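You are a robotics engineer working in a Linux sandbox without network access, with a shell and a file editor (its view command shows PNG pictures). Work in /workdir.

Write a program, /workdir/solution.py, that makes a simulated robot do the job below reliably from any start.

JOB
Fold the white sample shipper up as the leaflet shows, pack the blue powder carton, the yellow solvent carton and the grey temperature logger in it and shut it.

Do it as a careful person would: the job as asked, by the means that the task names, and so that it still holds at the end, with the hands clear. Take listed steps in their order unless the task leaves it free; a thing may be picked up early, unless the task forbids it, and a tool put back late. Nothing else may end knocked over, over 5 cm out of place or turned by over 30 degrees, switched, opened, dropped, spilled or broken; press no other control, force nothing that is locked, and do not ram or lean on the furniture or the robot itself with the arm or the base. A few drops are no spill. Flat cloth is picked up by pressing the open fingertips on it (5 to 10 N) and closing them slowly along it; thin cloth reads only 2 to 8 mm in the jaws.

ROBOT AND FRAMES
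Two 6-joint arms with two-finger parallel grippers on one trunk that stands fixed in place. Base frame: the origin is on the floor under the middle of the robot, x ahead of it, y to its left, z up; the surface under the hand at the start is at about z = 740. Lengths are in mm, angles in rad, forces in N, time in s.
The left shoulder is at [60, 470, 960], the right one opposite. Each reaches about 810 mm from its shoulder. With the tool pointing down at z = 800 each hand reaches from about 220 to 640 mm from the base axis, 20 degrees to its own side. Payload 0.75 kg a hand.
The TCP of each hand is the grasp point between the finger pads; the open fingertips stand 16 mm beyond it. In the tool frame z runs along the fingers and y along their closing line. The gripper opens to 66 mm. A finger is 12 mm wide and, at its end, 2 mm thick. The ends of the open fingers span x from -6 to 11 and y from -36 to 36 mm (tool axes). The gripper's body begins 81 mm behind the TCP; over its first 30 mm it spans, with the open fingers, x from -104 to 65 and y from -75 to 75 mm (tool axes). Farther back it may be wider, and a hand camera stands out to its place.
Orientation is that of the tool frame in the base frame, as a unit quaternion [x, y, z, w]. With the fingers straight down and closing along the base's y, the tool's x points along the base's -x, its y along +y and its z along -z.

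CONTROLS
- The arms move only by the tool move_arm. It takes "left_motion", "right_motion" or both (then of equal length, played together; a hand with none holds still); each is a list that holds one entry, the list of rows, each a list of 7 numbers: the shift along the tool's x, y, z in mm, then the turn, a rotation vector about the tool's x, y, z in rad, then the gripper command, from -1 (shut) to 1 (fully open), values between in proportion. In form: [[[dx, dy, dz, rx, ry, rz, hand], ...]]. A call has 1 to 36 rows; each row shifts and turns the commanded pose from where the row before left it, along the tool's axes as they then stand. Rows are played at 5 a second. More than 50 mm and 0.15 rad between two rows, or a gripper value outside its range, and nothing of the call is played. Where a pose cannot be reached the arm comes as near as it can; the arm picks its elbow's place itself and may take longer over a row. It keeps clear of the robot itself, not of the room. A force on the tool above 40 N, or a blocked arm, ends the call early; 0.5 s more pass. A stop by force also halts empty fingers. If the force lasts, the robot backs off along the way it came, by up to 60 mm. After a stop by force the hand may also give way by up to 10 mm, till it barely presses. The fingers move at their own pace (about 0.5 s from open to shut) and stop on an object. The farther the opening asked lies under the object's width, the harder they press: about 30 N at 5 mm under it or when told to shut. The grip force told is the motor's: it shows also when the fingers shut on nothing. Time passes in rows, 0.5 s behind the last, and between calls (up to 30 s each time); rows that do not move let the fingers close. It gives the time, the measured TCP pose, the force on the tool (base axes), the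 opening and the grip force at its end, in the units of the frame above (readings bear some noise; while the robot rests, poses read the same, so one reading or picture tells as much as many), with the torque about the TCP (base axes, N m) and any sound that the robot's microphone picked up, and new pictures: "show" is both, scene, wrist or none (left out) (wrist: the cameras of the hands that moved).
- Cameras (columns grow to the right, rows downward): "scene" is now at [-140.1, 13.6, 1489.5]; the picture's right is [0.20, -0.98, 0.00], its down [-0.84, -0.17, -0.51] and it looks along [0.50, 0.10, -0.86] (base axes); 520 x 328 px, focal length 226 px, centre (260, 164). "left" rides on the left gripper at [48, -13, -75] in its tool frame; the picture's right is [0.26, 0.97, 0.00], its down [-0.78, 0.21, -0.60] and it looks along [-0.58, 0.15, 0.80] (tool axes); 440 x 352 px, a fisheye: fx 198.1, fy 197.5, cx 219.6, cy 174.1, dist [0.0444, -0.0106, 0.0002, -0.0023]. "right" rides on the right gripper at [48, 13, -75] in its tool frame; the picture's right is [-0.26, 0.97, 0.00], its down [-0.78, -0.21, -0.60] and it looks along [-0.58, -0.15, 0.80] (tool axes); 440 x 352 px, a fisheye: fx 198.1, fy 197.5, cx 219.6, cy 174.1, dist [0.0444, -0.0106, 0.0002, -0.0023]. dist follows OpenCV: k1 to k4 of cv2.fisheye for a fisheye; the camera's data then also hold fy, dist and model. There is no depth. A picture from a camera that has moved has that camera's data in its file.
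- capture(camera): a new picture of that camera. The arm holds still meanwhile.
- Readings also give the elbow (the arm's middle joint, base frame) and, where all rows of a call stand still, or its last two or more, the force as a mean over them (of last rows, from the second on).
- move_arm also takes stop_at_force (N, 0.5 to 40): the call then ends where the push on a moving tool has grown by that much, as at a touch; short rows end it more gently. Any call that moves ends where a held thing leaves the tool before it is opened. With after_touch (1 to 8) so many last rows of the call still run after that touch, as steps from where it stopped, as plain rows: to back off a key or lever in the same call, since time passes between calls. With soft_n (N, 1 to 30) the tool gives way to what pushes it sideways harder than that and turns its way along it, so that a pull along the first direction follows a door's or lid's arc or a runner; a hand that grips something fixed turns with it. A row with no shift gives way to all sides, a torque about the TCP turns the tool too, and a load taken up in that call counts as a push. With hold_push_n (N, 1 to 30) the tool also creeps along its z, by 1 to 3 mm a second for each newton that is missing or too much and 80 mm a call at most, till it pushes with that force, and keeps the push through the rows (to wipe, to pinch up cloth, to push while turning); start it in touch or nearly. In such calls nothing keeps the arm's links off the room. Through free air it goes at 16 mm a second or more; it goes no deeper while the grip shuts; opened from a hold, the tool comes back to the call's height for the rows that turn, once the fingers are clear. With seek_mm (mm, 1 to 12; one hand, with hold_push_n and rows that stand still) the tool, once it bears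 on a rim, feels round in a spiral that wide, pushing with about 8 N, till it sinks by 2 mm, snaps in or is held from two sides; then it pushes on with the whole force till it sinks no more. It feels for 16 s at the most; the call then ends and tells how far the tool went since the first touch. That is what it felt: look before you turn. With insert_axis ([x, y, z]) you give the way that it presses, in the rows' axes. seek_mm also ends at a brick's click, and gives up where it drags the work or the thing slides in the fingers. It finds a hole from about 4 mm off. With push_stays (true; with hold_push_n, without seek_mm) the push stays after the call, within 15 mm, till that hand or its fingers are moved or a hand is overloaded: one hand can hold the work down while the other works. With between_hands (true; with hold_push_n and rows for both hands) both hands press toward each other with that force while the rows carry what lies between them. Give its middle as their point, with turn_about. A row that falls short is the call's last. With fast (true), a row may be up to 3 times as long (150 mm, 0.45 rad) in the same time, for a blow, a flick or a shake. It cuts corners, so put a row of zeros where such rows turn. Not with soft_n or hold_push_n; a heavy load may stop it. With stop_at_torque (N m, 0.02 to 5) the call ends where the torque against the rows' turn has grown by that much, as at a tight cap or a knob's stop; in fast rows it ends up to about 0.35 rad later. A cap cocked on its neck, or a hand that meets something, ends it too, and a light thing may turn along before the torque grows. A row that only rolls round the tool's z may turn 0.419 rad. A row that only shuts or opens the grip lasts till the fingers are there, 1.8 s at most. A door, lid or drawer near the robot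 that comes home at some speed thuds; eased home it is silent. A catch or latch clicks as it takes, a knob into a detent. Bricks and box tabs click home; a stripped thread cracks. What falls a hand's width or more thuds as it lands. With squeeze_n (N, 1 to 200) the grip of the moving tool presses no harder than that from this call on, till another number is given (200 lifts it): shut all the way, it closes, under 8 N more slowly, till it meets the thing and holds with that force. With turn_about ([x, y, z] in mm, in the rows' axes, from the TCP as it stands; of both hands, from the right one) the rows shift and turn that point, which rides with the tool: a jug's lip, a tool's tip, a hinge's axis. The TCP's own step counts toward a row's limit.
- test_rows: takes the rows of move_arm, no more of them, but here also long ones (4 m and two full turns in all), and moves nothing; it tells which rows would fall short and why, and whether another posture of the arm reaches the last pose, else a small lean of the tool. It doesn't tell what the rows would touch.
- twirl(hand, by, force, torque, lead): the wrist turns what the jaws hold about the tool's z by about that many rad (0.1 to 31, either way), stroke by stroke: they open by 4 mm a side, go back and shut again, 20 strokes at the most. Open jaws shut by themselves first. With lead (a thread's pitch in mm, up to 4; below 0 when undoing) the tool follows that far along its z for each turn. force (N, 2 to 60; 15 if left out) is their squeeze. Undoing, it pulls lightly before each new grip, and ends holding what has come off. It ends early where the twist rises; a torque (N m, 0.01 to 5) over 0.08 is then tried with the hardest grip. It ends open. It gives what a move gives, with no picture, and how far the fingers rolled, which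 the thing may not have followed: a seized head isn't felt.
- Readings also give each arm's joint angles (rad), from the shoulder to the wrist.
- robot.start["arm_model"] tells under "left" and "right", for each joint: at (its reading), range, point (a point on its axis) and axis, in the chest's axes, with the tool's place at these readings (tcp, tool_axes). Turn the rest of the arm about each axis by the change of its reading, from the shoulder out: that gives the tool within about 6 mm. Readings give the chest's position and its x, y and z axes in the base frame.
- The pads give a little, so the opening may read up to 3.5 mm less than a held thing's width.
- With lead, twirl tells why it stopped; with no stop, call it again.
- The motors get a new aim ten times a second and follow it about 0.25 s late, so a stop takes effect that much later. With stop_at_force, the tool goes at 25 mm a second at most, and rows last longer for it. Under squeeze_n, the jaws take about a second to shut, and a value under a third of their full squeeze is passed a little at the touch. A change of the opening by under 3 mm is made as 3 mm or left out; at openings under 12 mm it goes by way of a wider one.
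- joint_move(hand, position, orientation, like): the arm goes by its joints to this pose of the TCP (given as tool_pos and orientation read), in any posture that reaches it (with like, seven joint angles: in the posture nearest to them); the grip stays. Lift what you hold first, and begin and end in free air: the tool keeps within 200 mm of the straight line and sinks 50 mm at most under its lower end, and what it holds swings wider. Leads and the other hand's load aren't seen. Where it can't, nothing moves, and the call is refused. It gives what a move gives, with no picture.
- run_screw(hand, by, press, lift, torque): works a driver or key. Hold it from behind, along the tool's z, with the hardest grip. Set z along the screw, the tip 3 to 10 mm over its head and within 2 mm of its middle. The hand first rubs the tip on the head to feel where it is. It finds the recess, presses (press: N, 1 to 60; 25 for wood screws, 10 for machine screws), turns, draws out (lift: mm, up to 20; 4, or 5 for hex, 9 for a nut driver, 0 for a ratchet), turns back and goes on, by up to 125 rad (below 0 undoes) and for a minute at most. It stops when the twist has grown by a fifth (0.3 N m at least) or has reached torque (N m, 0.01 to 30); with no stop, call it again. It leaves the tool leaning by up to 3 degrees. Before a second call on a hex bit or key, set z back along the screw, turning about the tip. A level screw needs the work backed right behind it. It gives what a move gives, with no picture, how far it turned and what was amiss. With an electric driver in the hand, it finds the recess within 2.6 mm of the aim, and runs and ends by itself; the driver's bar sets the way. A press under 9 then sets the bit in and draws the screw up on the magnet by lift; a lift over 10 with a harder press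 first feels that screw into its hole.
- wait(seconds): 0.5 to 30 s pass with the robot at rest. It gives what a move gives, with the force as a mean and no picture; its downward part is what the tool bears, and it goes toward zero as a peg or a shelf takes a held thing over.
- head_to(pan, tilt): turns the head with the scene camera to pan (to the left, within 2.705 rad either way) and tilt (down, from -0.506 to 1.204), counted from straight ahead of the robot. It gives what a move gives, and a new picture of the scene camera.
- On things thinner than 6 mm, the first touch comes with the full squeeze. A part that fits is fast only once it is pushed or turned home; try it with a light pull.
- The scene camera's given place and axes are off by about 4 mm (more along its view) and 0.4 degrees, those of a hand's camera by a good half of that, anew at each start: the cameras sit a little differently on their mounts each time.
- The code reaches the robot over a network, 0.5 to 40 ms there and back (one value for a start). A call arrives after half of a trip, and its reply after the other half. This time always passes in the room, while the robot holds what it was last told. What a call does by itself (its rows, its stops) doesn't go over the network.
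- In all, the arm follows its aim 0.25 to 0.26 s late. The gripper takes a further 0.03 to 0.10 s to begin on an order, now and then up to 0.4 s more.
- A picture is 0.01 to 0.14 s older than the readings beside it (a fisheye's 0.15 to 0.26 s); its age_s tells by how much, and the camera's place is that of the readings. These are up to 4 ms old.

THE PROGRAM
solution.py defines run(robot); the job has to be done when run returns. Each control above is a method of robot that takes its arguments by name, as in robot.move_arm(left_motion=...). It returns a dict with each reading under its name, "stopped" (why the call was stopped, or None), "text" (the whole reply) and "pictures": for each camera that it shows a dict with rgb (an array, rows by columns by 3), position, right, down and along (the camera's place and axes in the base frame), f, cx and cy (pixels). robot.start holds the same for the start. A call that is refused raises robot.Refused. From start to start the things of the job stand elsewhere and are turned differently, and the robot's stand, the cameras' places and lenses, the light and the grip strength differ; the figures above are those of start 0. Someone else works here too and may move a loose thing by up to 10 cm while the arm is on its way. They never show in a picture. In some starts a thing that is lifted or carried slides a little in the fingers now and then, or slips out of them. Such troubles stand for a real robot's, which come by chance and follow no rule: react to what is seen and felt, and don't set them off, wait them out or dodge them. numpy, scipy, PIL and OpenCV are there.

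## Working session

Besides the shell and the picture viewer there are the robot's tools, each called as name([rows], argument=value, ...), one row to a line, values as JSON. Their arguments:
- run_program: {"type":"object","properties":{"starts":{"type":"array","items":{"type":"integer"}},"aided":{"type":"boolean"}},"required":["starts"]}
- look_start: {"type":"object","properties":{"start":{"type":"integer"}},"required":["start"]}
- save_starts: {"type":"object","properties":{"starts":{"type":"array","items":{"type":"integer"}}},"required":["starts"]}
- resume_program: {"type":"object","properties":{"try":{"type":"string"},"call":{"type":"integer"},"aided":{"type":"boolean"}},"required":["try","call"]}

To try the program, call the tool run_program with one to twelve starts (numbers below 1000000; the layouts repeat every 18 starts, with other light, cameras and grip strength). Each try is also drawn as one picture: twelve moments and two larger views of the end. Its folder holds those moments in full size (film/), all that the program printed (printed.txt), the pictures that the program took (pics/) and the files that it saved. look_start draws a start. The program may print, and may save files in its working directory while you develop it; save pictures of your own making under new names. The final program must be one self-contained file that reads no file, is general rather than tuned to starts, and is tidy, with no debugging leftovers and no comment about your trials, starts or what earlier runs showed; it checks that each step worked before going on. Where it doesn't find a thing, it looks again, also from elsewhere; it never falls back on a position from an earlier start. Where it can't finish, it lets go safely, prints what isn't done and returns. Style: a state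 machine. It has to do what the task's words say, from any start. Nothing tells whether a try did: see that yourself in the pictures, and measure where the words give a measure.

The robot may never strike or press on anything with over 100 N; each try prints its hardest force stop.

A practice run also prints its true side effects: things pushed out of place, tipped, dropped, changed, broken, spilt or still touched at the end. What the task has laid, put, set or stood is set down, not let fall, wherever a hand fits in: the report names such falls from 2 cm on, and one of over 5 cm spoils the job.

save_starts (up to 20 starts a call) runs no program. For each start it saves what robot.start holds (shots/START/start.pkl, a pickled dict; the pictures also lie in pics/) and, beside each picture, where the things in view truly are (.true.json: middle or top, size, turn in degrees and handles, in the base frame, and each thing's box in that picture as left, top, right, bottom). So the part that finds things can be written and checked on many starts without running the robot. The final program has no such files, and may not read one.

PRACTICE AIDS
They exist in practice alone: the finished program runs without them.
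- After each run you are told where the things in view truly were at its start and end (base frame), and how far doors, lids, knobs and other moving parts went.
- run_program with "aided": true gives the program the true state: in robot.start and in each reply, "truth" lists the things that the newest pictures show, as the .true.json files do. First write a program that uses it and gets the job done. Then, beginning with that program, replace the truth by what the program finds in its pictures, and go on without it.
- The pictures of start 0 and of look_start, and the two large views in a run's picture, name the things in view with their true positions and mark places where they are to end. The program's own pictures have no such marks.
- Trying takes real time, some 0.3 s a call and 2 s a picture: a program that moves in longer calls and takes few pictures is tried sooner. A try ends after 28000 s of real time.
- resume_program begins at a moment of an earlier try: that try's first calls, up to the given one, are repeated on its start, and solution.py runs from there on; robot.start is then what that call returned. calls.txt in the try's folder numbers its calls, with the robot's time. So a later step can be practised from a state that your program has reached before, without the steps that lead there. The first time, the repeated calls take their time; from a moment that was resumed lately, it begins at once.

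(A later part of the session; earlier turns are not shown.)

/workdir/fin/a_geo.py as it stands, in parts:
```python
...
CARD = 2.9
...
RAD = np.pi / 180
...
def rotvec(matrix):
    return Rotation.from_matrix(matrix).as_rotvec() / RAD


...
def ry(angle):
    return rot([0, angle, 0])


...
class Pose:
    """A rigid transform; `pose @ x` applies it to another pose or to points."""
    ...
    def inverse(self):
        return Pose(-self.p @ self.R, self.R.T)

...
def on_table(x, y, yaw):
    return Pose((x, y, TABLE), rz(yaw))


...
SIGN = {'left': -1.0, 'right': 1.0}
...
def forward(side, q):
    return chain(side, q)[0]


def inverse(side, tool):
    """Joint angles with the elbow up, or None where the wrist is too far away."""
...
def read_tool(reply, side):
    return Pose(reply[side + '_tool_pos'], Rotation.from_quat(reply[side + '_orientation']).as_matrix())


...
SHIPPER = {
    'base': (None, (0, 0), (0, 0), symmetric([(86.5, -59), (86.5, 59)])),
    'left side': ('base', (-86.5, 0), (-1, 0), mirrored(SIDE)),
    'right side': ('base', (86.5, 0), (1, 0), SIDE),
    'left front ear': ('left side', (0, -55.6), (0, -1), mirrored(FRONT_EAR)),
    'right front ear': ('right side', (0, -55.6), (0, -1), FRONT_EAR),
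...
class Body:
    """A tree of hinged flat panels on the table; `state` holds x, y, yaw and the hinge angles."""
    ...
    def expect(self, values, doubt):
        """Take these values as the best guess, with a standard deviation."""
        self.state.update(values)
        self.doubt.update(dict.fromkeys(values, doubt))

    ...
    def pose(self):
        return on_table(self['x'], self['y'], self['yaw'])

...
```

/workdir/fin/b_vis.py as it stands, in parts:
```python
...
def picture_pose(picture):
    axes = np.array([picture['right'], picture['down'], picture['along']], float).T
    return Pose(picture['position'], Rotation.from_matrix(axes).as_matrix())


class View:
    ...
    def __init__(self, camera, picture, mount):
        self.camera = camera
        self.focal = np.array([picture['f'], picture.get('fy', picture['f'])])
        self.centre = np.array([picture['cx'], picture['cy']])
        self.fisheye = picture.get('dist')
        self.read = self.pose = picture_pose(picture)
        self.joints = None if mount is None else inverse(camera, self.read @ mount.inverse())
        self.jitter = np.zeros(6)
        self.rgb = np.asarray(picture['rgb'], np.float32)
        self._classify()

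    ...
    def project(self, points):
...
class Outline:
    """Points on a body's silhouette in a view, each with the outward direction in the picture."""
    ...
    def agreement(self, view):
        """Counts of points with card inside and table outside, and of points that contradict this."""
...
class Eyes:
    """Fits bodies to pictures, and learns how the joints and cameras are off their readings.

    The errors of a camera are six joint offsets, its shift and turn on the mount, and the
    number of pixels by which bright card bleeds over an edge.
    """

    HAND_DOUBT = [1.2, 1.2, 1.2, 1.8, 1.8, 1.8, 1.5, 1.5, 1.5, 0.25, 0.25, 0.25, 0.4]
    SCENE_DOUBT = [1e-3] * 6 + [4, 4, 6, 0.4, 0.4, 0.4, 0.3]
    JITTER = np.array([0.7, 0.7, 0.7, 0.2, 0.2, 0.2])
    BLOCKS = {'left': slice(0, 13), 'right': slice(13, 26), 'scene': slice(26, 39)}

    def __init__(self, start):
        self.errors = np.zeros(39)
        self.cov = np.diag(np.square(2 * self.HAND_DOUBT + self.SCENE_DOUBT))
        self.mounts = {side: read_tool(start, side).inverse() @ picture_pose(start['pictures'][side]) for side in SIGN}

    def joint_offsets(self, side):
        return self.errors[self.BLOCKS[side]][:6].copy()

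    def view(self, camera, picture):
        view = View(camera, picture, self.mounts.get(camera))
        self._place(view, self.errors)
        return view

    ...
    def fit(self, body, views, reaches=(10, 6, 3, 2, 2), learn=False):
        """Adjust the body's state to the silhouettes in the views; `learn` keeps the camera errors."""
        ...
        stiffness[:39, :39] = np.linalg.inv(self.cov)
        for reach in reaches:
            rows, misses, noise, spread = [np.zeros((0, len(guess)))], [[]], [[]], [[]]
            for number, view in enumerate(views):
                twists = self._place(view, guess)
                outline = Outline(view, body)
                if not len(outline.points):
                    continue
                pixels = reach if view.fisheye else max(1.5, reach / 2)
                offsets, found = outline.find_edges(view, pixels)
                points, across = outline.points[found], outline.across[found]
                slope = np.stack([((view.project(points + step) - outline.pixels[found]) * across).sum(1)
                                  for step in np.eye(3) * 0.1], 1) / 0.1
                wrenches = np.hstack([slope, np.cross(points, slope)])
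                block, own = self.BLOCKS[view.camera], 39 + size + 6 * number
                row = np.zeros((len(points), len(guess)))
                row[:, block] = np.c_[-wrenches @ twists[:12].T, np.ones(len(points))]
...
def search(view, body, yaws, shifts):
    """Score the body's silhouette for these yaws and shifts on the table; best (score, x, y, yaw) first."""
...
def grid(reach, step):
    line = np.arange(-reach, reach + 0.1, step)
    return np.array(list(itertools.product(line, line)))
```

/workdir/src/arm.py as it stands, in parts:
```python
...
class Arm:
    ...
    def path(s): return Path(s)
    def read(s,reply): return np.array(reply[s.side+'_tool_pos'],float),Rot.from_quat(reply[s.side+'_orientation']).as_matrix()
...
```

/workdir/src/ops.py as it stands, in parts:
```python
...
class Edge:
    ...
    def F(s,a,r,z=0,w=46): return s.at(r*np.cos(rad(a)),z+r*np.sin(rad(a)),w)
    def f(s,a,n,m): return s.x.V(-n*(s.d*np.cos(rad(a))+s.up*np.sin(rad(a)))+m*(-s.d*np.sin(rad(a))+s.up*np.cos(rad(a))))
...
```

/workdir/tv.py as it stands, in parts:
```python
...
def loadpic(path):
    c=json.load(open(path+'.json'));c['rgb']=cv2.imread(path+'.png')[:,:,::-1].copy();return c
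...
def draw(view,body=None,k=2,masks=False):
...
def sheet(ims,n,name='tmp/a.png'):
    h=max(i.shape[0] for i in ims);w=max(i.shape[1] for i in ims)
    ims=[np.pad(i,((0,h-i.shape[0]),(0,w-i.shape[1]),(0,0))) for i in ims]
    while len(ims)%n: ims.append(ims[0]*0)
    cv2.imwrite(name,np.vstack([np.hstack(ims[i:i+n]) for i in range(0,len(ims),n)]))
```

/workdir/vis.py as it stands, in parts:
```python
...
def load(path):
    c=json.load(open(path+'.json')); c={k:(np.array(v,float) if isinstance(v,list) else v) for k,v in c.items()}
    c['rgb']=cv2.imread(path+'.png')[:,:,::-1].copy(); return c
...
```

View /workdir/tmp/a.png

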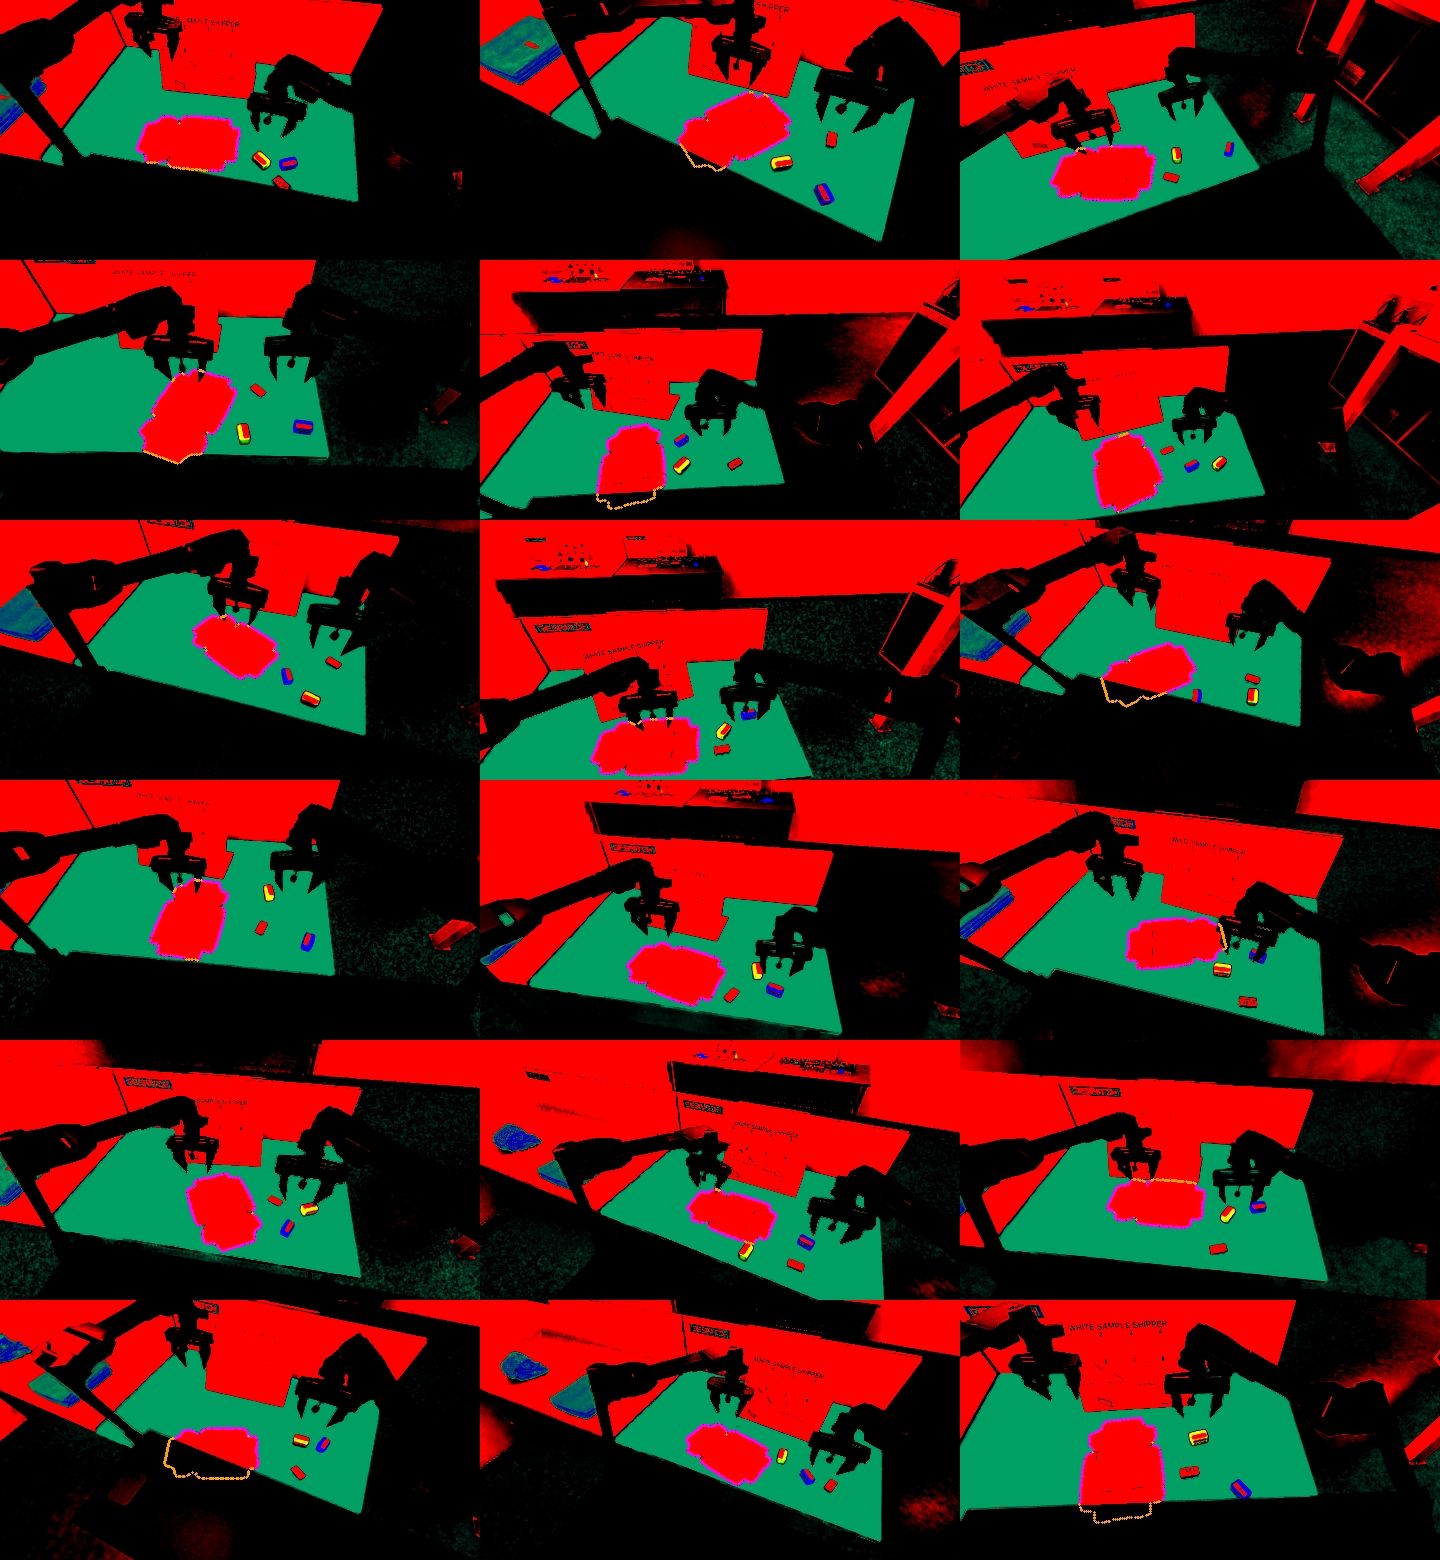

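```bash
cd /workdir && sed -i "s/self.centre = np.array(\[picture\['cx'\], picture\['cy'\]\])/self.centre = np.array([picture['cx'], picture['cy']]) - (0 if 'dist' in picture else 0.5)/" fin/b_vis.py && cat > t2.py <<'E'
exec(open('tv.py').read())
st,LOG=pickle.load(open('runs/003_start2/log.pkl','rb'))
for h,_,_,r in LOG:
    if h not in r.get('pictures',{}): continue
    T=read_tool(r,h);C=picture_pose(r['pictures'][h]);m=T.inverse()@C
    q=np.delete(np.array(r[h+'_joint angles']),2)/RAD;F=forward(h,q);m2=F.inverse()@C
    print(h,T.p,m.p,rotvec(m.R),'| fk',m2.p,rotvec(m2.R))
for n in range(6):
    st=pickle.load(open(f'shots/{n}/start.pkl','rb'));E=Eyes(st)
    print([(m.p,rotvec(m.R)) for m in E.mounts.values()])
E
python3 t2.py
```

```text
left [434.9 113.3 807.7] [ 47.78 -12.45 -75.97] [-31.19 -24.05  72.39] | fk [ 48.51 -12.27 -76.12] [-31.19 -23.98  72.43]
left [448.2 163.5 881.9] [ 47.4  -11.97 -75.75] [-31.19 -24.1   72.35] | fk [ 47.13 -11.66 -75.46] [-31.26 -24.03  72.36]
left [368.4 193.2 825.6] [ 48.31 -12.32 -75.77] [-31.17 -23.98  72.41] | fk [ 48.59 -12.57 -75.84] [-31.28 -24.04  72.3 ]
left [365.5  88.2 872.6] [ 47.76 -12.36 -75.36] [-31.28 -23.99  72.4 ] | fk [ 48.25 -12.6  -75.96] [-31.29 -23.99  72.45]
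left [479.  239.8 872. ] [ 48.21 -12.5  -75.71] [-31.24 -23.88  72.34] | fk [ 48.39 -12.65 -75.93] [-31.31 -24.07  72.32]
left [447.9 160.3 837.7] [ 47.55 -12.12 -75.82] [-31.19 -24.06  72.38] | fk [ 47.87 -11.83 -76.36] [-31.2  -24.03  72.42]
left [402.1 169.3 823.4] [ 47.91 -12.54 -75.4 ] [-31.27 -23.98  72.4 ] | fk [ 48.05 -12.19 -75.6 ] [-31.26 -23.99  72.28]
left [387.1 176.9 814. ] [ 48.48 -12.5  -75.56] [-31.14 -24.04  72.45] | fk [ 48.84 -12.87 -75.97] [-31.24 -24.01  72.28]
left [465.4  77.  838.9] [ 47.44 -12.47 -75.78] [-31.27 -23.9   72.35] | fk [ 48.07 -12.45 -75.9 ] [-31.19 -24.08  72.31]
left [364.7 137.2 812.1] [ 48.   -12.27 -76.01] [-31.13 -24.    72.4 ] | fk [ 48.06 -12.96 -75.77] [-31.18 -24.    72.4 ]
left [440.  101.3 898.7] [ 47.45 -12.38 -75.75] [-31.23 -23.98  72.42] | fk [ 47.9  -12.28 -75.88] [-31.23 -23.96  72.33]
left [413.  235.  841.7] [ 47.22 -12.39 -75.77] [-31.16 -23.99  72.38] | fk [ 47.67 -12.18 -75.89] [-31.18 -24.04  72.33]
left [474.2 147.4 879.1] [ 48.12 -12.28 -76.01] [-31.23 -24.11  72.33] | fk [ 48.01 -11.96 -75.67] [-31.23 -23.93  72.38]
left [447.7 191.9 882.5] [ 47.86 -12.42 -75.81] [-31.18 -23.98  72.43] | fk [ 48.05 -12.07 -75.96] [-31.17 -24.03  72.36]
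left [466.  116.6 889.8] [ 48.17 -12.59 -75.77] [-31.22 -24.01  72.35] | fk [ 48.31 -12.46 -76.34] [-31.28 -24.11  72.3 ]
left [353.  212.4 860.4] [ 47.09 -12.4  -76.03] [-31.12 -24.    72.38] | fk [ 46.71 -11.84 -75.59] [-31.28 -24.01  72.33]
right [386.1  30.3 853.8] [ 47.39  12.94 -74.44] [-25.69 -33.38 100.74] | fk [ 47.28  13.16 -74.84] [-25.75 -33.47 100.78]
right [367.1  43.4 815.8] [ 47.2   12.86 -74.28] [-25.72 -33.37 100.74] | fk [ 47.27  12.69 -74.86] [-25.67 -33.47 100.76]
right [369.9  52.4 818.7] [ 46.89  12.52 -74.47] [-25.65 -33.3  100.7 ] | fk [ 47.68  13.4  -74.07] [-25.73 -33.25 100.9 ]
right [384.9  12.4 875.8] [ 47.41  13.2  -74.21] [-25.73 -33.4  100.72] | fk [ 47.73  13.38 -74.55] [-25.73 -33.43 100.78]
right [413.6  32.8 884.9] [ 47.46  13.44 -74.44] [-25.65 -33.41 100.76] | fk [ 47.38  13.26 -74.68] [-25.76 -33.48 100.81]
right [417.6  60.8 846.7] [ 47.09  12.56 -74.06] [-25.72 -33.34 100.68] | fk [ 47.37  13.02 -74.17] [-25.71 -33.38 100.8 ]
right [373.4  20.6 871.6] [ 47.43  12.99 -74.35] [-25.68 -33.41 100.79] | fk [ 47.41  12.67 -74.91] [-25.73 -33.55 100.88]
right [362.4  18.4 804.5] [ 47.17  13.05 -74.49] [-25.65 -33.43 100.75] | fk [ 47.47  12.54 -75.16] [-25.67 -33.46 100.78]
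right [444.9   4.4 890.9] [ 47.29  12.98 -74.33] [-25.75 -33.38 100.79] | fk [ 47.63  12.89 -74.21] [-25.72 -33.39 100.79]
right [448.6  49.5 840.7] [ 47.27  12.74 -74.28] [-25.65 -33.32 100.68] | fk [ 47.01  12.51 -75.4 ] [-25.7  -33.52 100.79]
right [405.5  19.6 883.3] [ 47.28  12.7  -74.24] [-25.73 -33.4  100.68] | fk [ 47.28  13.14 -75.05] [-25.69 -33.42 100.74]
right [421.3  61.6 895.8] [ 47.68  13.01 -74.36] [-25.7  -33.41 100.73] | fk [ 47.18  13.22 -75.27] [-25.83 -33.45 100.75]
right [373.3  39.5 857.2] [ 47.19  12.87 -74.41] [-25.7  -33.42 100.64] | fk [ 47.12  13.16 -74.33] [-25.74 -33.39 100.79]
right [410.3   7.6 841.4] [ 46.83  12.59 -74.37] [-25.67 -33.4  100.72] | fk [ 46.43  12.9  -74.73] [-25.75 -33.43 100.69]
right [411.5  -4.3 865.3] [ 47.65  12.94 -74.08] [-25.67 -33.36 100.71] | fk [ 47.19  13.54 -74.83] [-25.79 -33.43 100.83]
right [422.6   7.9 865.4] [ 47.88  13.25 -74.24] [-25.61 -33.45 100.83] | fk [ 48.31  13.16 -74.34] [-25.62 -33.39 100.73]
[(array([ 47.93, -12.39, -75.37]), array([-31.11, -24.01,  72.36])), (array([ 48.42,  12.8 , -74.57]), array([-25.66, -33.48, 100.74]))]
[(array([ 48.11, -12.79, -75.52]), array([-31.15, -23.91,  72.51])), (array([ 48.22,  12.55, -74.69]), array([-25.68, -33.29, 100.85]))]
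[(array([ 47.58, -11.94, -75.54]), array([-31.14, -23.96,  72.37])), (array([ 47.87,  13.25, -74.56]), array([-25.65, -33.35, 100.78]))]
[(array([ 47.98, -13.24, -75.65]), array([-31.21, -24.12,  72.43])), (array([ 47.42,  12.05, -74.64]), array([-25.65, -33.51, 100.8 ]))]
[(array([ 46.93, -12.74, -75.56]), array([-31.07, -23.88,  72.51])), (array([ 47.49,  12.94, -74.55]), array([-25.64, -33.34, 100.93]))]
[(array([ 47.45, -13.  , -75.28]), array([-31.14, -23.98,  72.36])), (array([ 47.27,  12.49, -74.88]), array([-25.66, -33.39, 100.77]))]
```

```bash
cd /workdir && cat > t3.py <<'E'
exec(open('tv.py').read())
st,LOG=pickle.load(open('runs/003_start2/log.pkl','rb'))
pics={h:[r['pictures'][h] for hh,_,_,r in LOG if hh==h and h in r.get('pictures',{})] for h in SIGN}
def align(view,b):
    s,x,y,yaw=search(view,b,b['yaw']+np.arange(-8,9,2),grid(48,4))[0]
    D=b.pose@on_table(x,y,yaw).inverse()
    view.jitter=np.r_[D@view.pose.p-view.pose.p,0,0,b['yaw']-yaw]
    return s
def cal(idx,verbose=False):
    E=Eyes(st);v=E.view('scene',st['pictures']['scene']);b=Body('shipper',SHIPPER,CARD);b.expect(dict(x=431,y=125,yaw=-23),20);E.fit(b,[v])
    views=[v]
    for h in SIGN:
        for i in idx:
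            w=E.view(h,pics[h][i]);s=align(w,b);views.append(w)
    b.expect({k:b[k] for k in('x','y','yaw')},20)
    t0=time.time();r=E.fit(b,views,(14,10,6,3,2,2),learn=True)
    print(len(r),'rms %.3f'%r.std(),'box',np.array([b['x'],b['y'],b['yaw']]),'%.1fs'%(time.time()-t0))
    if verbose:
        print(E.errors.reshape(3,13));print(np.sqrt(np.diag(E.cov)).reshape(3,13));print('jitter',np.array([v.jitter for v in views]).std(0))
    out=[]
    for h,p in (('left',(400,50,760)),('right',(400,-50,760))):
        q=inverse(h,Pose(p,ry(180)));out.append(b.pose.inverse()@forward(h,q+E.joint_offsets(h)).p)
    print('   tips',*out);return E,b,views
for mix in (0,.5,1):
    EDGE_MIX=mix;E,b,views=cal(range(16),True)
    pickle.dump((E.errors,E.cov),open(f'tmp/cal2_{mix}.pkl','wb'))
EDGE_MIX=.5
for k in range(4): cal(range(k,16,4))
sheet([draw(v,b,1) for v in views[1:7]+views[17:23]],4)
E
python3 t3.py
```

```text
Traceback (most recent call last):
  File "/workdir/t3.py", line 25, in <module>
    EDGE_MIX=mix;E,b,views=cal(range(16),True)
                           ~~~^^^^^^^^^^^^^^^^
  File "/workdir/t3.py", line 16, in cal
    t0=time.time();r=E.fit(b,views,(14,10,6,3,2,2),learn=True)
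                     ~~~~~^^^^^^^^^^^^^^^^^^^^^^^^^^^^^^^^^^^^
  File "<string>", line 213, in fit
ValueError: The truth value of an array with more than one element is ambiguous. Use a.any() or a.all()
```

View /workdir/tmp/a.png

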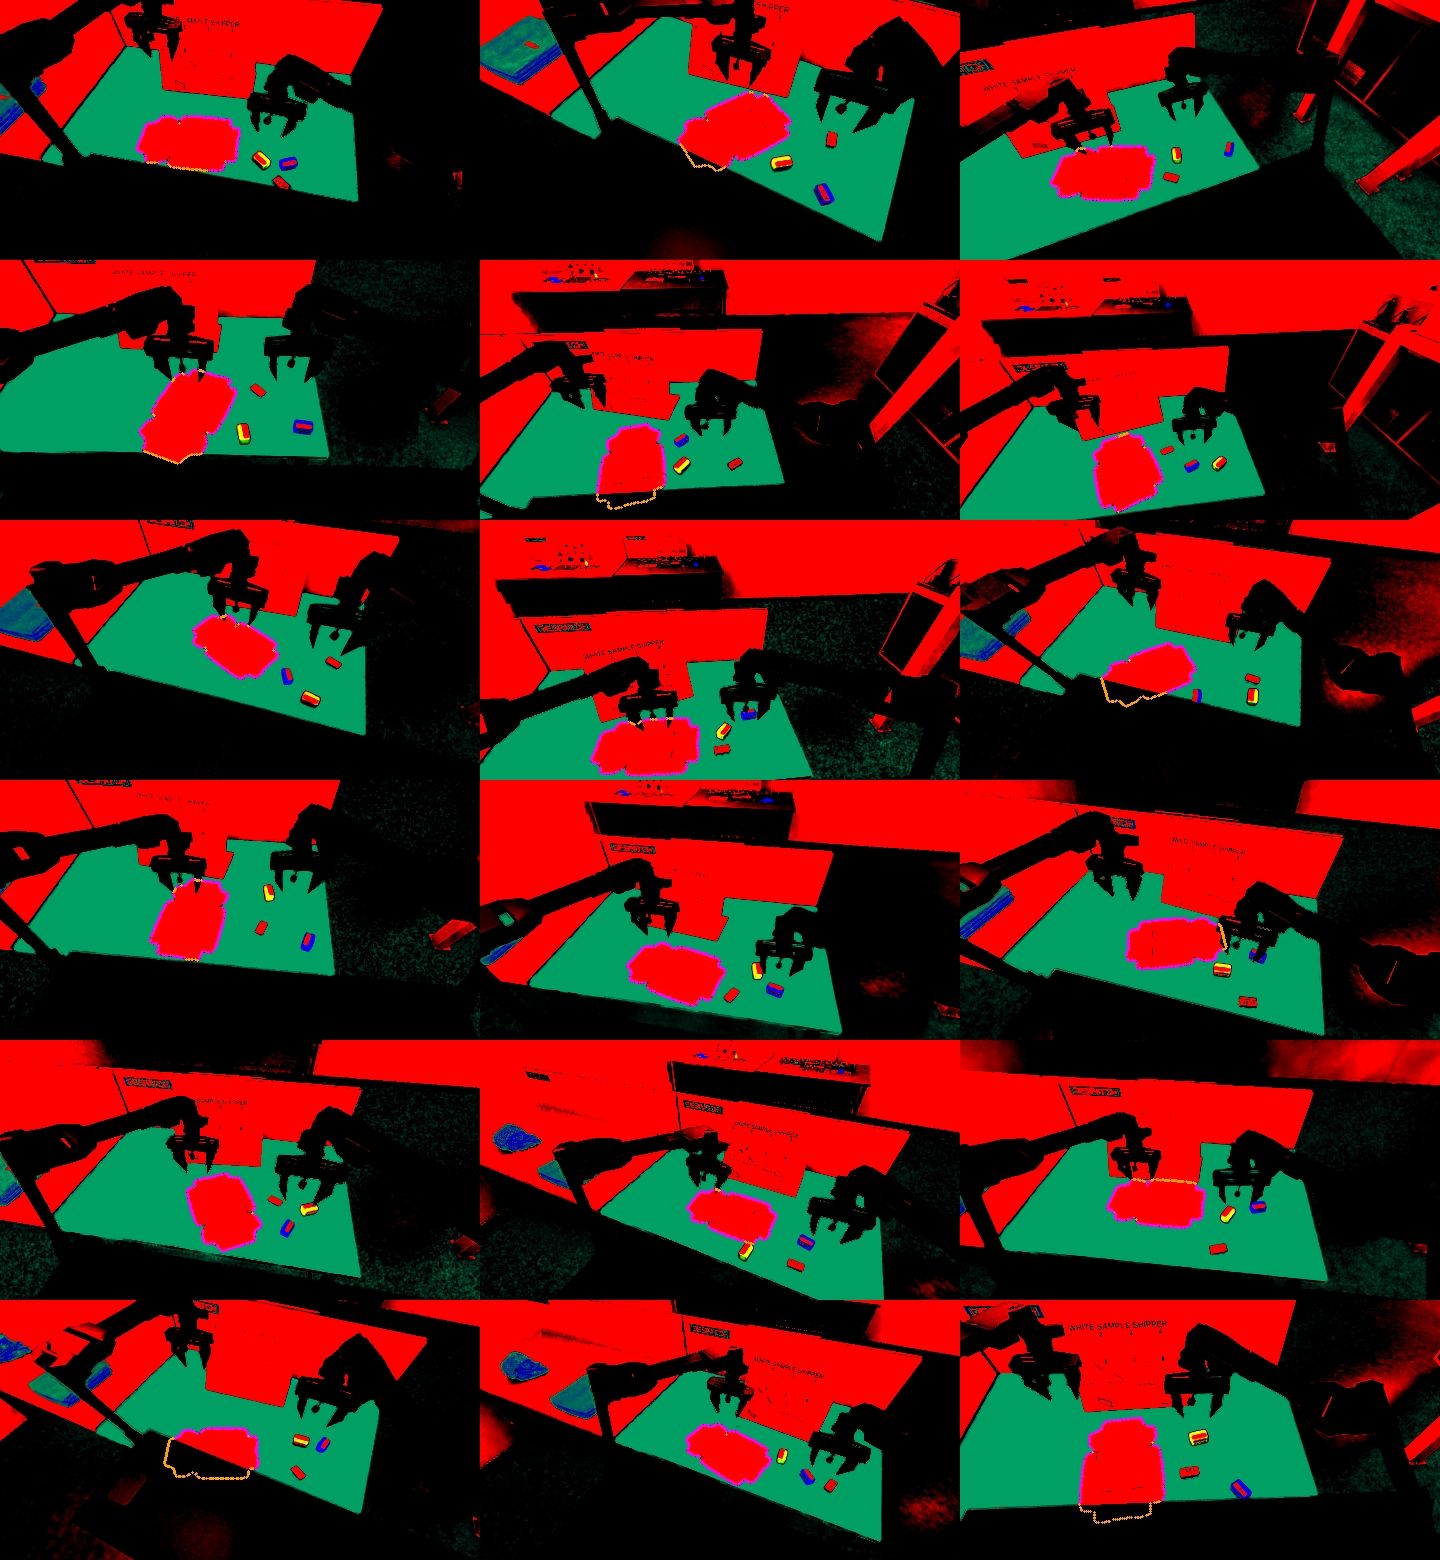

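```bash
cd /workdir && sed -i 's/pixels = reach if view.fisheye else max(1.5, reach \/ 2)/pixels = max(1.5, reach \/ 2) if view.fisheye is None else reach/' fin/b_vis.py && python3 t3.py
```

```text
3961 rms 0.234 box [426.25 121.61 -23.33] 0.9s
[[-0.12  0.18 -0.11  1.34  1.13  1.66 -0.25 -0.84  2.74 -0.07  0.04 -0.   -0.1 ]
 [-0.23 -0.57  0.57 -0.11  2.24  1.13 -0.91  0.49 -2.93  0.01  0.11  0.14 -0.37]
 [ 0.    0.    0.    0.    0.    0.   -2.88  4.65 -1.31 -0.18  0.09  0.32 -0.3 ]]
[[0.11 0.18 0.23 0.1  0.14 0.29 0.41 0.46 0.71 0.09 0.16 0.21 0.12]
 [0.09 0.24 0.32 0.14 0.17 0.32 0.47 0.6  0.93 0.11 0.17 0.21 0.07]
 [0.   0.   0.   0.   0.   0.   2.78 3.07 4.23 0.24 0.24 0.22 0.13]]
jitter [0.29 0.26 0.24 0.09 0.07 0.05]
   tips [ -0.63 -77.08  18.93] [  43.75 -177.5    22.84]
3964 rms 0.231 box [426.23 121.58 -23.33] 0.9s
[[-0.12  0.17 -0.1   1.35  1.13  1.65 -0.26 -0.88  2.76 -0.08  0.05  0.   -0.09]
 [-0.23 -0.57  0.58 -0.11  2.24  1.14 -0.9   0.48 -2.97  0.    0.11  0.14 -0.33]
 [ 0.    0.    0.    0.    0.    0.   -3.02  4.36 -1.   -0.19  0.09  0.31 -0.28]]
[[0.11 0.18 0.23 0.1  0.14 0.29 0.41 0.45 0.71 0.09 0.16 0.21 0.12]
 [0.09 0.24 0.32 0.14 0.17 0.32 0.47 0.6  0.93 0.11 0.17 0.21 0.07]
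 [0.   0.   0.   0.   0.   0.   2.77 3.08 4.23 0.24 0.24 0.22 0.13]]
jitter [0.3  0.27 0.24 0.09 0.07 0.05]
   tips [ -0.63 -77.06  18.96] [  43.76 -177.48   22.88]
3949 rms 0.281 box [426.38 121.57 -23.31] 0.9s
[[-0.14  0.18 -0.13  1.37  1.15  1.63 -0.28 -0.96  2.71 -0.11  0.04  0.    0.02]
 [-0.23 -0.47  0.31 -0.11  2.4   1.13 -1.05  0.57 -3.08  0.01  0.11  0.14  0.01]
 [ 0.    0.    0.    0.    0.    0.   -2.74  3.47 -0.63 -0.21  0.06  0.3  -0.16]]
[[0.12 0.18 0.23 0.1  0.14 0.29 0.41 0.46 0.71 0.09 0.16 0.21 0.12]
 [0.09 0.24 0.32 0.14 0.17 0.32 0.47 0.61 0.94 0.11 0.17 0.21 0.07]
 [0.   0.   0.   0.   0.   0.   2.78 3.08 4.26 0.24 0.24 0.22 0.14]]
jitter [0.27 0.26 0.2  0.09 0.07 0.05]
   tips [ -0.69 -77.    19.01] [  43.73 -176.93   23.13]
1150 rms 0.211 box [427.05 121.97 -23.25] 0.2s
   tips [ -1.25 -77.52  17.02] [  43.2  -178.61   24.47]
1080 rms 0.205 box [425.3  123.83 -22.94] 0.2s
   tips [ -0.02 -76.86  18.39] [  44.24 -179.79   23.71]
1212 rms 0.226 box [427.45 120.6  -23.11] 0.2s
   tips [ -1.22 -76.72  17.05] [  42.7  -178.85   24.43]
1080 rms 0.229 box [425.72 123.59 -23.17] 0.2s
   tips [ -0.47 -77.59  17.34] [  43.47 -179.36   23.47]
```

```bash
cd /workdir && sed -i 's/1.8, 1.8, 1.8, 1.5, 1.5, 1.5, 0.25/1.8, 1.8, 1.8, 1.5, 1.5, 3.0, 0.25/; s/JITTER = np.array(\[0.7, 0.7, 0.7, 0.2, 0.2, 0.2\])/JITTER = np.array([0.5, 0.5, 0.5, 0.12, 0.12, 0.12])/' fin/b_vis.py && python3 t3.py | tail -22 | head -12; cat > t4.py <<'E'
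exec(open('tv.py').read())
import glob,os
st=pickle.load(open('shots/2/start.pkl','rb'));E=Eyes(st);E.errors,E.cov=pickle.load(open('tmp/cal2_0.5.pkl','rb'))
SHORT={'left side':'LS','right side':'RS','left front ear':'LFE','right front ear':'RFE','left back ear':'LBE','right back ear':'RBE','front wall':'FW','wall top':'WT','inner wall':'IW','back wall':'BW','lid':'LID','flap':'FL','left wing':'LW','right wing':'RW'}
def cases(run):
    S=[pickle.load(open(f,'rb')) for f in sorted(glob.glob(f'runs/{run}/s*.pkl'),key=lambda f:int(f.split('/s')[-1][:-4]))];k=0
    for num in sorted({os.path.basename(f)[:3] for f in glob.glob(f'runs/{run}/pics/*.png')}):
        P={c:loadpic(f'runs/{run}/pics/{num}_{c}') for c in('scene','left','right') if os.path.exists(f'runs/{run}/pics/{num}_{c}.png')}
        h=[c for c in P if c!='scene']
        if not h: continue
        T=picture_pose(P[h[0]])@E.mounts[h[0]].inverse()
        m=[j for j in range(k,len(S)) if np.linalg.norm(T.p-S[j]['last'][h[0]+'_tool_pos'])<1.5]
        if not m: continue
        k=m[0]+1;yield num,S[m[0]],P
if __name__=='__main__':
  rng=np.random.default_rng(0);ims=[]
  for run in sys.argv[1:]:
    for num,s,P in cases(run+'_start2'):
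        if s['z'][1]>1: continue
        b=Body('shipper',SHIPPER,CARD);tr={n:s['ang'].get(k,0) for n,k in SHORT.items()}
        for n,a in tr.items(): b.expect({n:a+(rng.normal()*4 if abs(a)>3 else 0)},6 if abs(a)>3 else 1.5)
        b.expect(dict(x=s['o'][0]-4.5+rng.normal()*3,y=s['o'][1]-3.4+rng.normal()*3),6);b.expect(dict(yaw=s['yaw']+rng.normal()*2),4)
        V=[E.view(c,p) for c,p in P.items()];r=E.fit(b,V)
        print(run,num,'%3d %.2f'%(len(r),r.std()),np.array([b['x']-s['o'][0],b['y']-s['o'][1],b['yaw']-s['yaw']]).round(1),np.array([b.doubt[k] for k in('x','y','yaw')]).round(1),[tuple(int(x) for x in Outline(v,b).agreement(v)) for v in V],' '.join('%s%d%+.0f(%.0f)'%(SHORT[n],a,b[n]-a,b.doubt[n]) for n,a in tr.items() if abs(a)>3 and b.doubt[n]<4.5 or abs(b[n]-a)>3 and abs(a)<=3))
        ims.append((run+num,np.hstack([cv2.resize(draw(V[0],b,3)[240:690,495:1056],(440,352)),draw(V[1],b,1)])))
  pickle.dump(ims,open('tmp/ims.pkl','wb'))
E
python3 t4.py 025 027 033 034 035 036 037
```

```text
[[0.09 0.15 0.17 0.07 0.1  0.27 0.35 0.38 0.62 0.07 0.16 0.2  0.11]
 [0.07 0.22 0.27 0.1  0.12 0.28 0.4  0.52 0.92 0.09 0.16 0.2  0.07]
 [0.   0.   0.   0.   0.   0.   2.71 3.03 4.2  0.21 0.21 0.17 0.13]]
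jitter [0.24 0.21 0.2  0.07 0.05 0.03]
   tips [ -0.62 -77.02  19.74] [  43.62 -176.65   21.47]
3949 rms 0.285 box [426.5  121.42 -23.31] 0.9s
[[-0.13  0.1  -0.17  1.33  1.24  1.66 -0.18 -1.27  3.55 -0.11  0.03 -0.02 -0.  ]
 [-0.19 -0.14 -0.02 -0.15  2.41  1.19 -1.23  1.26 -4.81 -0.03  0.1   0.14 -0.  ]
 [ 0.    0.    0.    0.    0.    0.   -2.71  3.51 -0.64 -0.23  0.08  0.34 -0.16]]
[[0.09 0.15 0.18 0.07 0.1  0.27 0.36 0.38 0.63 0.07 0.16 0.2  0.11]
 [0.07 0.22 0.28 0.1  0.12 0.28 0.4  0.53 0.93 0.09 0.16 0.2  0.07]
 [0.   0.   0.   0.   0.   0.   2.72 3.03 4.22 0.21 0.21 0.17 0.13]]
025 018 185 0.23 [-5.5 -4.4 -0.4] [1.  1.5 0.2] [(131, 0), (54, 0)] 
025 019 166 0.20 [-4.7 -3.3 -0.4] [1.1 1.4 0.2] [(115, 0), (56, 0)] LS33+1(1)
025 020 194 0.25 [-9.6 -4.6 -0.7] [1.  1.4 0.2] [(121, 0), (67, 0)] LS11+2(2)
025 022 179 0.25 [-5.3 -4.3 -0.5] [1.1 1.5 0.2] [(126, 0), (49, 0)] LS11+1(2)
025 023 160 0.25 [-6.2 -4.1 -0.6] [1.2 1.5 0.2] [(109, 0), (58, 0)] LS49+0(1)
025 024 208 0.43 [-6.5 -3.3 -1. ] [1.1 1.8 0.2] [(130, 0), (71, 0)] 
025 028 169 0.40 [-2.9 -3.3 -0.1] [1.3 1.4 0.3] [(81, 0), (62, 0)] LS80-4(2)
025 032 224 0.28 [-5.  -1.4  0.1] [1.  1.2 0.2] [(119, 0), (69, 0)] 
025 033 208 0.25 [-5.5 -1.8 -0.9] [1.  1.3 0.2] [(119, 1), (66, 0)] RS26+1(2)
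025 034 222 0.27 [-4.9 -3.6 -1. ] [1.1 1.3 0.2] [(119, 1), (78, 0)] RS8-4(2)
025 036 203 0.27 [-5.1 -1.9 -0.8] [1.1 1.3 0.2] [(119, 2), (64, 0)] RS8+0(2)
025 037 220 0.33 [-4.2 -1.8 -0.1] [1.2 1.6 0.2] [(119, 1), (67, 0)] RS35+5(2)
025 038 240 0.38 [-5.2 -3.  -0.2] [1.  1.2 0.2] [(116, 0), (85, 0)] LS80-2(4)
025 042 182 0.37 [-0.3  3.2  0. ] [1.5 1.9 0.3] [(126, 1), (48, 0)] RS80+2(1)
025 043 243 0.43 [-3.8 -1.2 -0.5] [1.2 1.7 0.2] [(120, 0), (95, 0)] 
025 044 212 0.41 [-5.3 -2.6 -0.6] [1.2 1.7 0.2] [(102, 0), (85, 0)] LS80+2(4)
025 048 192 0.93 [-2.6 -2.5 -0.6] [1.1 1.1 0.2] [(114, 2), (75, 0)] RS81+0(1)
027 054 196 0.22 [-5.3 -2.7 -0.5] [1.  0.9 0.2] [(103, 1), (61, 0)] LS80+1(2) RS85+4(2)
027 055 157 0.29 [-7.7  1.7 -0.1] [1.9 1.5 0.3] [(108, 2), (19, 0)] LS80-4(4) RS86+4(2)
027 059 176 0.89 [-3.8 -8.  -0.8] [1.1 1.4 0.2] [(107, 1), (44, 0)] RS80+1(2)
027 060 191 0.27 [-4.7 -4.5 -0.9] [0.9 1.1 0.2] [(83, 0), (81, 0)] RS80+4(2)
027 061 138 0.35 [-3.5 -4.5 -0.4] [1.2 2.2 0.3] [(86, 0), (39, 0)] LS85-5(3) RS80+4(4)
027 065 148 0.38 [-9.6 -4.  -1. ] [1.1 1.3 0.2] [(89, 0), (45, 0)] LS81-1(1) RS80+3(3)
033 090 148 0.46 [-2.7 -2.3 -0.2] [1.7 1.6 0.3] [(85, 0), (46, 0)] LS89-1(3) RS89+3(3) LFE86-4(2) FW87-1(2)
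033 092 120 0.24 [-3.5 -5.8  0.1] [1.8 1.3 0.4] [(59, 0), (27, 0)] LS88-5(4) RS88+4(2) LFE86-3(1) FW90+3(2)
033 093 126 0.29 [-3.6 -5.2  0. ] [1.8 1.3 0.4] [(60, 0), (27, 0)] LS88-1(4) RS88+5(2) LFE86-1(1) FW90+5(2)
033 094 123 0.29 [-3.5 -5.1  0.1] [1.9 1.3 0.4] [(58, 0), (27, 0)] LS88-1(4) RS88+5(2) LFE86-2(2) FW90+4(2) WT74+1(4) IW106+8(4)
033 095 109 0.25 [-3.3 -4.  -0. ] [2.  1.7 0.4] [(57, 0), (22, 0)] LS88-4(4) RS88+5(2) LFE86-5(2) FW90+1(3)
034 098 116 0.26 [-2.7 -2.3  0.1] [2.  1.7 0.4] [(59, 0), (21, 0)] RS88+6(2) LFE86-3(2) FW90-3(3) WT76+6(4) IW104+3(4)
034 099 215 0.64 [-7.9 -2.7 -0.5] [1.3 1.1 0.2] [(91, 1), (118, 0)] LS88-11(3) RS88-5(2) LFE86-1(1) RFE90-4(2) FW90+0(1)
034 100 215 0.48 [1.2 3.2 0.6] [1.2 1.2 0.3] [(126, 0), (58, 0)] LS88+1(1) RS88+5(1) LFE86+4(2) RFE90-7(2)
034 101 205 0.48 [-3.1 -2.2  0.2] [1.5 1.6 0.3] [(105, 0), (56, 0)] RS88+3(2) LFE86+3(2) FW90-6(2)
034 103 206 0.45 [-2.8  0.7  0.1] [1.4 1.6 0.3] [(112, 0), (53, 0)] LS89-1(3) RS89+2(2) LFE86-2(2) FW89-7(1) WT81-0(4) IW98+8(4)
034 104 198 0.39 [-3.9 -2.1 -0.1] [1.6 2.1 0.3] [(101, 0), (43, 6)] RS89+1(2) LFE86+0(2) FW89-9(2) WT81-4(4) IW98+12(4)
034 105 308 0.61 [ 0.8 -0.5  0.7] [1.3 1.3 0.3] [(176, 1), (108, 0)] RS89+1(1) LFE86+6(2) RFE90-3(2) FW89-8(1)
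035 113 205 0.41 [ 0.6  1.6 -0.1] [1.6 1.2 0.3] [(127, 0), (36, 0)] RS89+5(2) LFE90-4(2) RFE90-4(2) FW90-10(1)
035 114 179 0.45 [-3.8 -2.2 -0.2] [1.4 1.2 0.4] [(113, 0), (25, 0)] LS89-1(3) RS89+3(1) LFE90-7(2) FW90+0(1)
035 115  89 0.47 [-6.1 -2.8 -0.4] [1.5 1.  0.4] [(46, 0), (22, 0)] LS89-7(3) RS89+6(2) FW90-1(2)
035 117  82 0.12 [-5.5 -2.7 -0.6] [1.9 2.2 0.5] [(49, 0), (34, 0)] LS89-0(3) FW90-1(3)
035 120 136 0.32 [-4.9 -9.9 -0.4] [1.4 1.5 0.4] [(77, 0), (50, 0)] LS89-7(3) RS89+2(3) LFE90-5(3) FW90-1(2)
035 122 211 0.40 [-4.6 -3.1 -0.7] [1.2 1.3 0.3] [(118, 0), (72, 0)] RS89+1(2) RFE90-9(1) FW90-3(1)
035 123 149 0.47 [-6.4 -3.1 -0.5] [1.1 1.2 0.3] [(99, 0), (32, 0)] LS89+3(2) RS89+4(2) RFE90-8(2) FW90-0(1)
035 125 133 0.43 [-7.  -3.8 -0.3] [1.7 1.7 0.5] [(99, 0), (12, 0)] RS89-3(2) RFE90-6(2) LBE89+4(3) FW90-1(2)
035 128 188 0.42 [-2.2 -4.9  0.4] [1.3 1.2 0.3] [(98, 0), (74, 0)] RS89+2(1) RFE90-12(2) FW90-6(1)
035 130 193 0.49 [-5.7 -1.8 -0.6] [1.1 1.3 0.2] [(109, 0), (41, 0)] RS89+0(1) LFE90-5(3) RBE90+1(2) FW90-1(1)
035 131 218 0.45 [-5.6 -2.2 -0.5] [1.1 1.3 0.2] [(125, 0), (53, 0)] LS89+0(4) RS89+0(1) LFE90-8(2) RFE90-8(2) RBE90+2(3) FW90-2(1)
035 137 257 0.43 [-2.  -9.2 -0.5] [1.3 1.8 0.3] [(136, 0), (63, 0)] LS89-4(2) RS89-2(1) LFE90-3(3) RFE90-3(4) FW90+2(1) BW50+0(1)
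035 142 246 0.59 [-3.9 -3.1 -0. ] [1.1 1.3 0.2] [(144, 0), (76, 0)] LS89-8(1) RS89+2(1) LFE90-5(2) FW90-2(2) BW41+1(1) RW88+2(1)
035 144 162 0.46 [-2.9 -3.2 -0.5] [2.2 1.4 0.3] [(56, 0), (30, 0)] RS89-5(4) LFE90-7(3) FW90-4(2) WT81+3(4) IW100+6(4) BW41-4(2) RW88+0(3)
035 145 181 0.36 [-2.8 -5.8  0.6] [1.6 2.1 0.4] [(66, 0), (49, 4)] RS89-7(4) LFE90-4(2) FW90-7(4) WT81+11(4) IW100-3(4) BW50-4(1) RW88+1(2)
036 170 346 0.62 [ 0.7 -7.7 -0.2] [1.7 1.1 0.2] [(222, 3), (75, 0)] RS89+2(2) LFE90-1(1) RFE90-2(1) FW89+5(1) BW42-3(1) RW88+2(2)
036 172 340 0.55 [-4.5 -7.6 -0.2] [2.  1.  0.2] [(214, 4), (106, 0)] LS89-10(3) RS89-6(3) LFE90+2(1) RFE90+0(1) FW89+6(1) BW42-2(1) FL59-0(2)
036 174 338 0.53 [-5.7 -7.4 -0.2] [1.5 1.  0.2] [(222, 6), (97, 0)] LS89-7(2) RS89+8(3) LFE90+3(1) RFE90-0(1) FW89+6(1) BW42-2(1) RW88+1(2)
036 176 331 0.54 [-5.3 -7.6 -0.3] [1.8 1.1 0.2] [(185, 3), (114, 0)] LS89-3(3) RS89-8(3) LFE90+0(1) RFE90+0(1) FW89+6(1) BW42-2(1) FL59+1(2) RW88-3(3)
036 178 228 0.40 [-6.5 -5.9  0.2] [2.9 2.8 0.3] [(211, 4), (0, 0)] RS89-1(2) LFE90+1(2) RFE90+2(2) FW89+7(1) WT78+10(4) IW100+2(4) BW41-2(1) RW88+2(3)
037 180 234 0.44 [-5.2 -6.1  0.4] [2.  2.1 0.3] [(211, 9), (3, 8)] RS89-0(3) LFE90+3(2) RFE90+2(3) FW89+7(1) BW42-3(1) RW88+0(3)
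037 181 227 0.40 [-5.6 -6.3  0.2] [2.9 2.8 0.3] [(205, 6), (0, 0)] RS89-0(3) LFE90+2(2) RFE90+2(3) FW89+7(1) WT85+2(4) IW94+9(4) BW42-3(1) RW88+0(3)
037 182 280 0.43 [-7.2 -7.3 -1.1] [1.6 1.2 0.3] [(247, 4), (28, 0)] LS89-4(3) RS89+3(4) LFE90+1(2) RFE90+3(3) LBE90-2(2) RBE90+1(2) FW90+5(1) WT86+8(4) IW93+4(4) BW91+0(1) LID5-3(1) FL59+12(4)
037 183 210 0.40 [-4.1 -4.6 -0.4] [1.6 1.3 0.3] [(181, 0), (46, 0)] RS89-1(4) LFE90-7(2) LBE90-2(2) RBE90-1(2) FW89-3(1) BW91+2(1) LID32-2(1) FL59+2(4)
037 184 250 0.42 [-2.8 -4.9 -0.5] [1.5 1.2 0.3] [(204, 0), (48, 2)] RS89-14(4) LFE90-7(2) RFE90-6(2) LBE90-2(2) RBE90-2(2) FW89-2(1) BW91+1(1) LID42+0(1) FL59+3(3)
037 185 170 0.39 [-5.2 -3.9 -0.5] [1.7 1.4 0.4] [(134, 0), (37, 0)] RS89+1(3) LBE90-2(2) RBE90-2(2) FW89-3(2) BW91+2(1) LID55-2(1) FL59-3(3)
037 186 217 0.40 [-1.5  0.1 -0.4] [2.9 2.9 0.4] [(202, 14), (0, 0)] LBE90-0(2) RBE90-2(2) FW89-18(1) BW91+2(1) LID56+1(1) FL59-2(3)
037 187 219 0.45 [-7.  -3.3 -0.2] [1.8 1.4 0.4] [(202, 18), (36, 0)] RS89-12(3) RFE90-19(2) RBE90-3(2) FW89-19(2) BW91+0(1) LID64-1(2) FL59-1(2)
037 188 226 0.40 [-1.2 -2.2 -0.5] [2.3 1.7 0.3] [(172, 9), (55, 1)] LS89-6(3) RS89-8(2) LBE90-1(2) RBE90-2(2) FW89-18(1) BW91+2(1) LID64+1(2) FL65-3(2)
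037 189 210 0.39 [-4.5 -0.8 -0.4] [2.7 1.7 0.3] [(147, 0), (50, 0)] RS89-7(2) LFE90-9(2) LBE90-2(2) RBE90-2(2) FW89-4(1) BW90+2(1) LID66+0(2)
037 190 244 0.48 [-6.5 -1.5 -0.8] [1.4 1.3 0.4] [(138, 2), (52, 12), (45, 0)] LS89-5(3) RS89-4(2) LFE90-11(2) LBE89+2(2) RBE90-2(2) FW89-8(1) BW87+7(1) LID78-6(1)
037 191 224 0.40 [-4.   3.1 -0.2] [2.3 1.8 0.3] [(171, 1), (53, 0)] RS89-6(2) LBE89+0(2) RBE90-1(2) FW89-9(1) BW86+7(1) LID81-6(2)
037 192 201 0.33 [-10.9  -0.2  -0.4] [2.3 1.3 0.3] [(139, 6), (67, 0)] LS90-8(3) RS90+3(3) LFE90-9(1) LBE92-2(2) RBE90-1(2) FW89-5(1) BW89+5(1) LID94-17(3) FL86-10(2)
037 195 386 0.45 [ 2.2 -0.6 -0.2] [1.4 1.5 0.2] [(250, 2), (118, 0)] LS90-5(3) RS90+7(1) LBE89-1(2) RBE90-2(1) FW89-10(1) BW87+6(1) LID95-5(1)
```

```bash
cd /workdir && cat > t5.py <<'E'
exec(open('t4.py').read().split("if __name__")[0])
ims=[]
for key in sys.argv[1:]:
    run,n=key.split(':')
    for num,s,P in cases(run+'_start2'):
        if num!=n: continue
        b=Body('shipper',SHIPPER,CARD)
        for k,v in SHORT.items(): b.expect({k:s['ang'].get(v,0)},.5)
        b.expect(dict(x=s['o'][0]-4.5,y=s['o'][1]-3.4),.7);b.expect(dict(yaw=s['yaw']-.3),.4)
        V=[E.view(c,p) for c,p in P.items()];u,v=(V[0].project(b.pose@[0,40,20])*6).astype(int)
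        ims+=[draw(V[0],b,6)[v-270:v+270,u-330:u+330],draw(V[1],b,2)[:540]]
sheet(ims,2)
E
python3 t5.py 025:042 034:100 036:170
```

```text
(no output)
```

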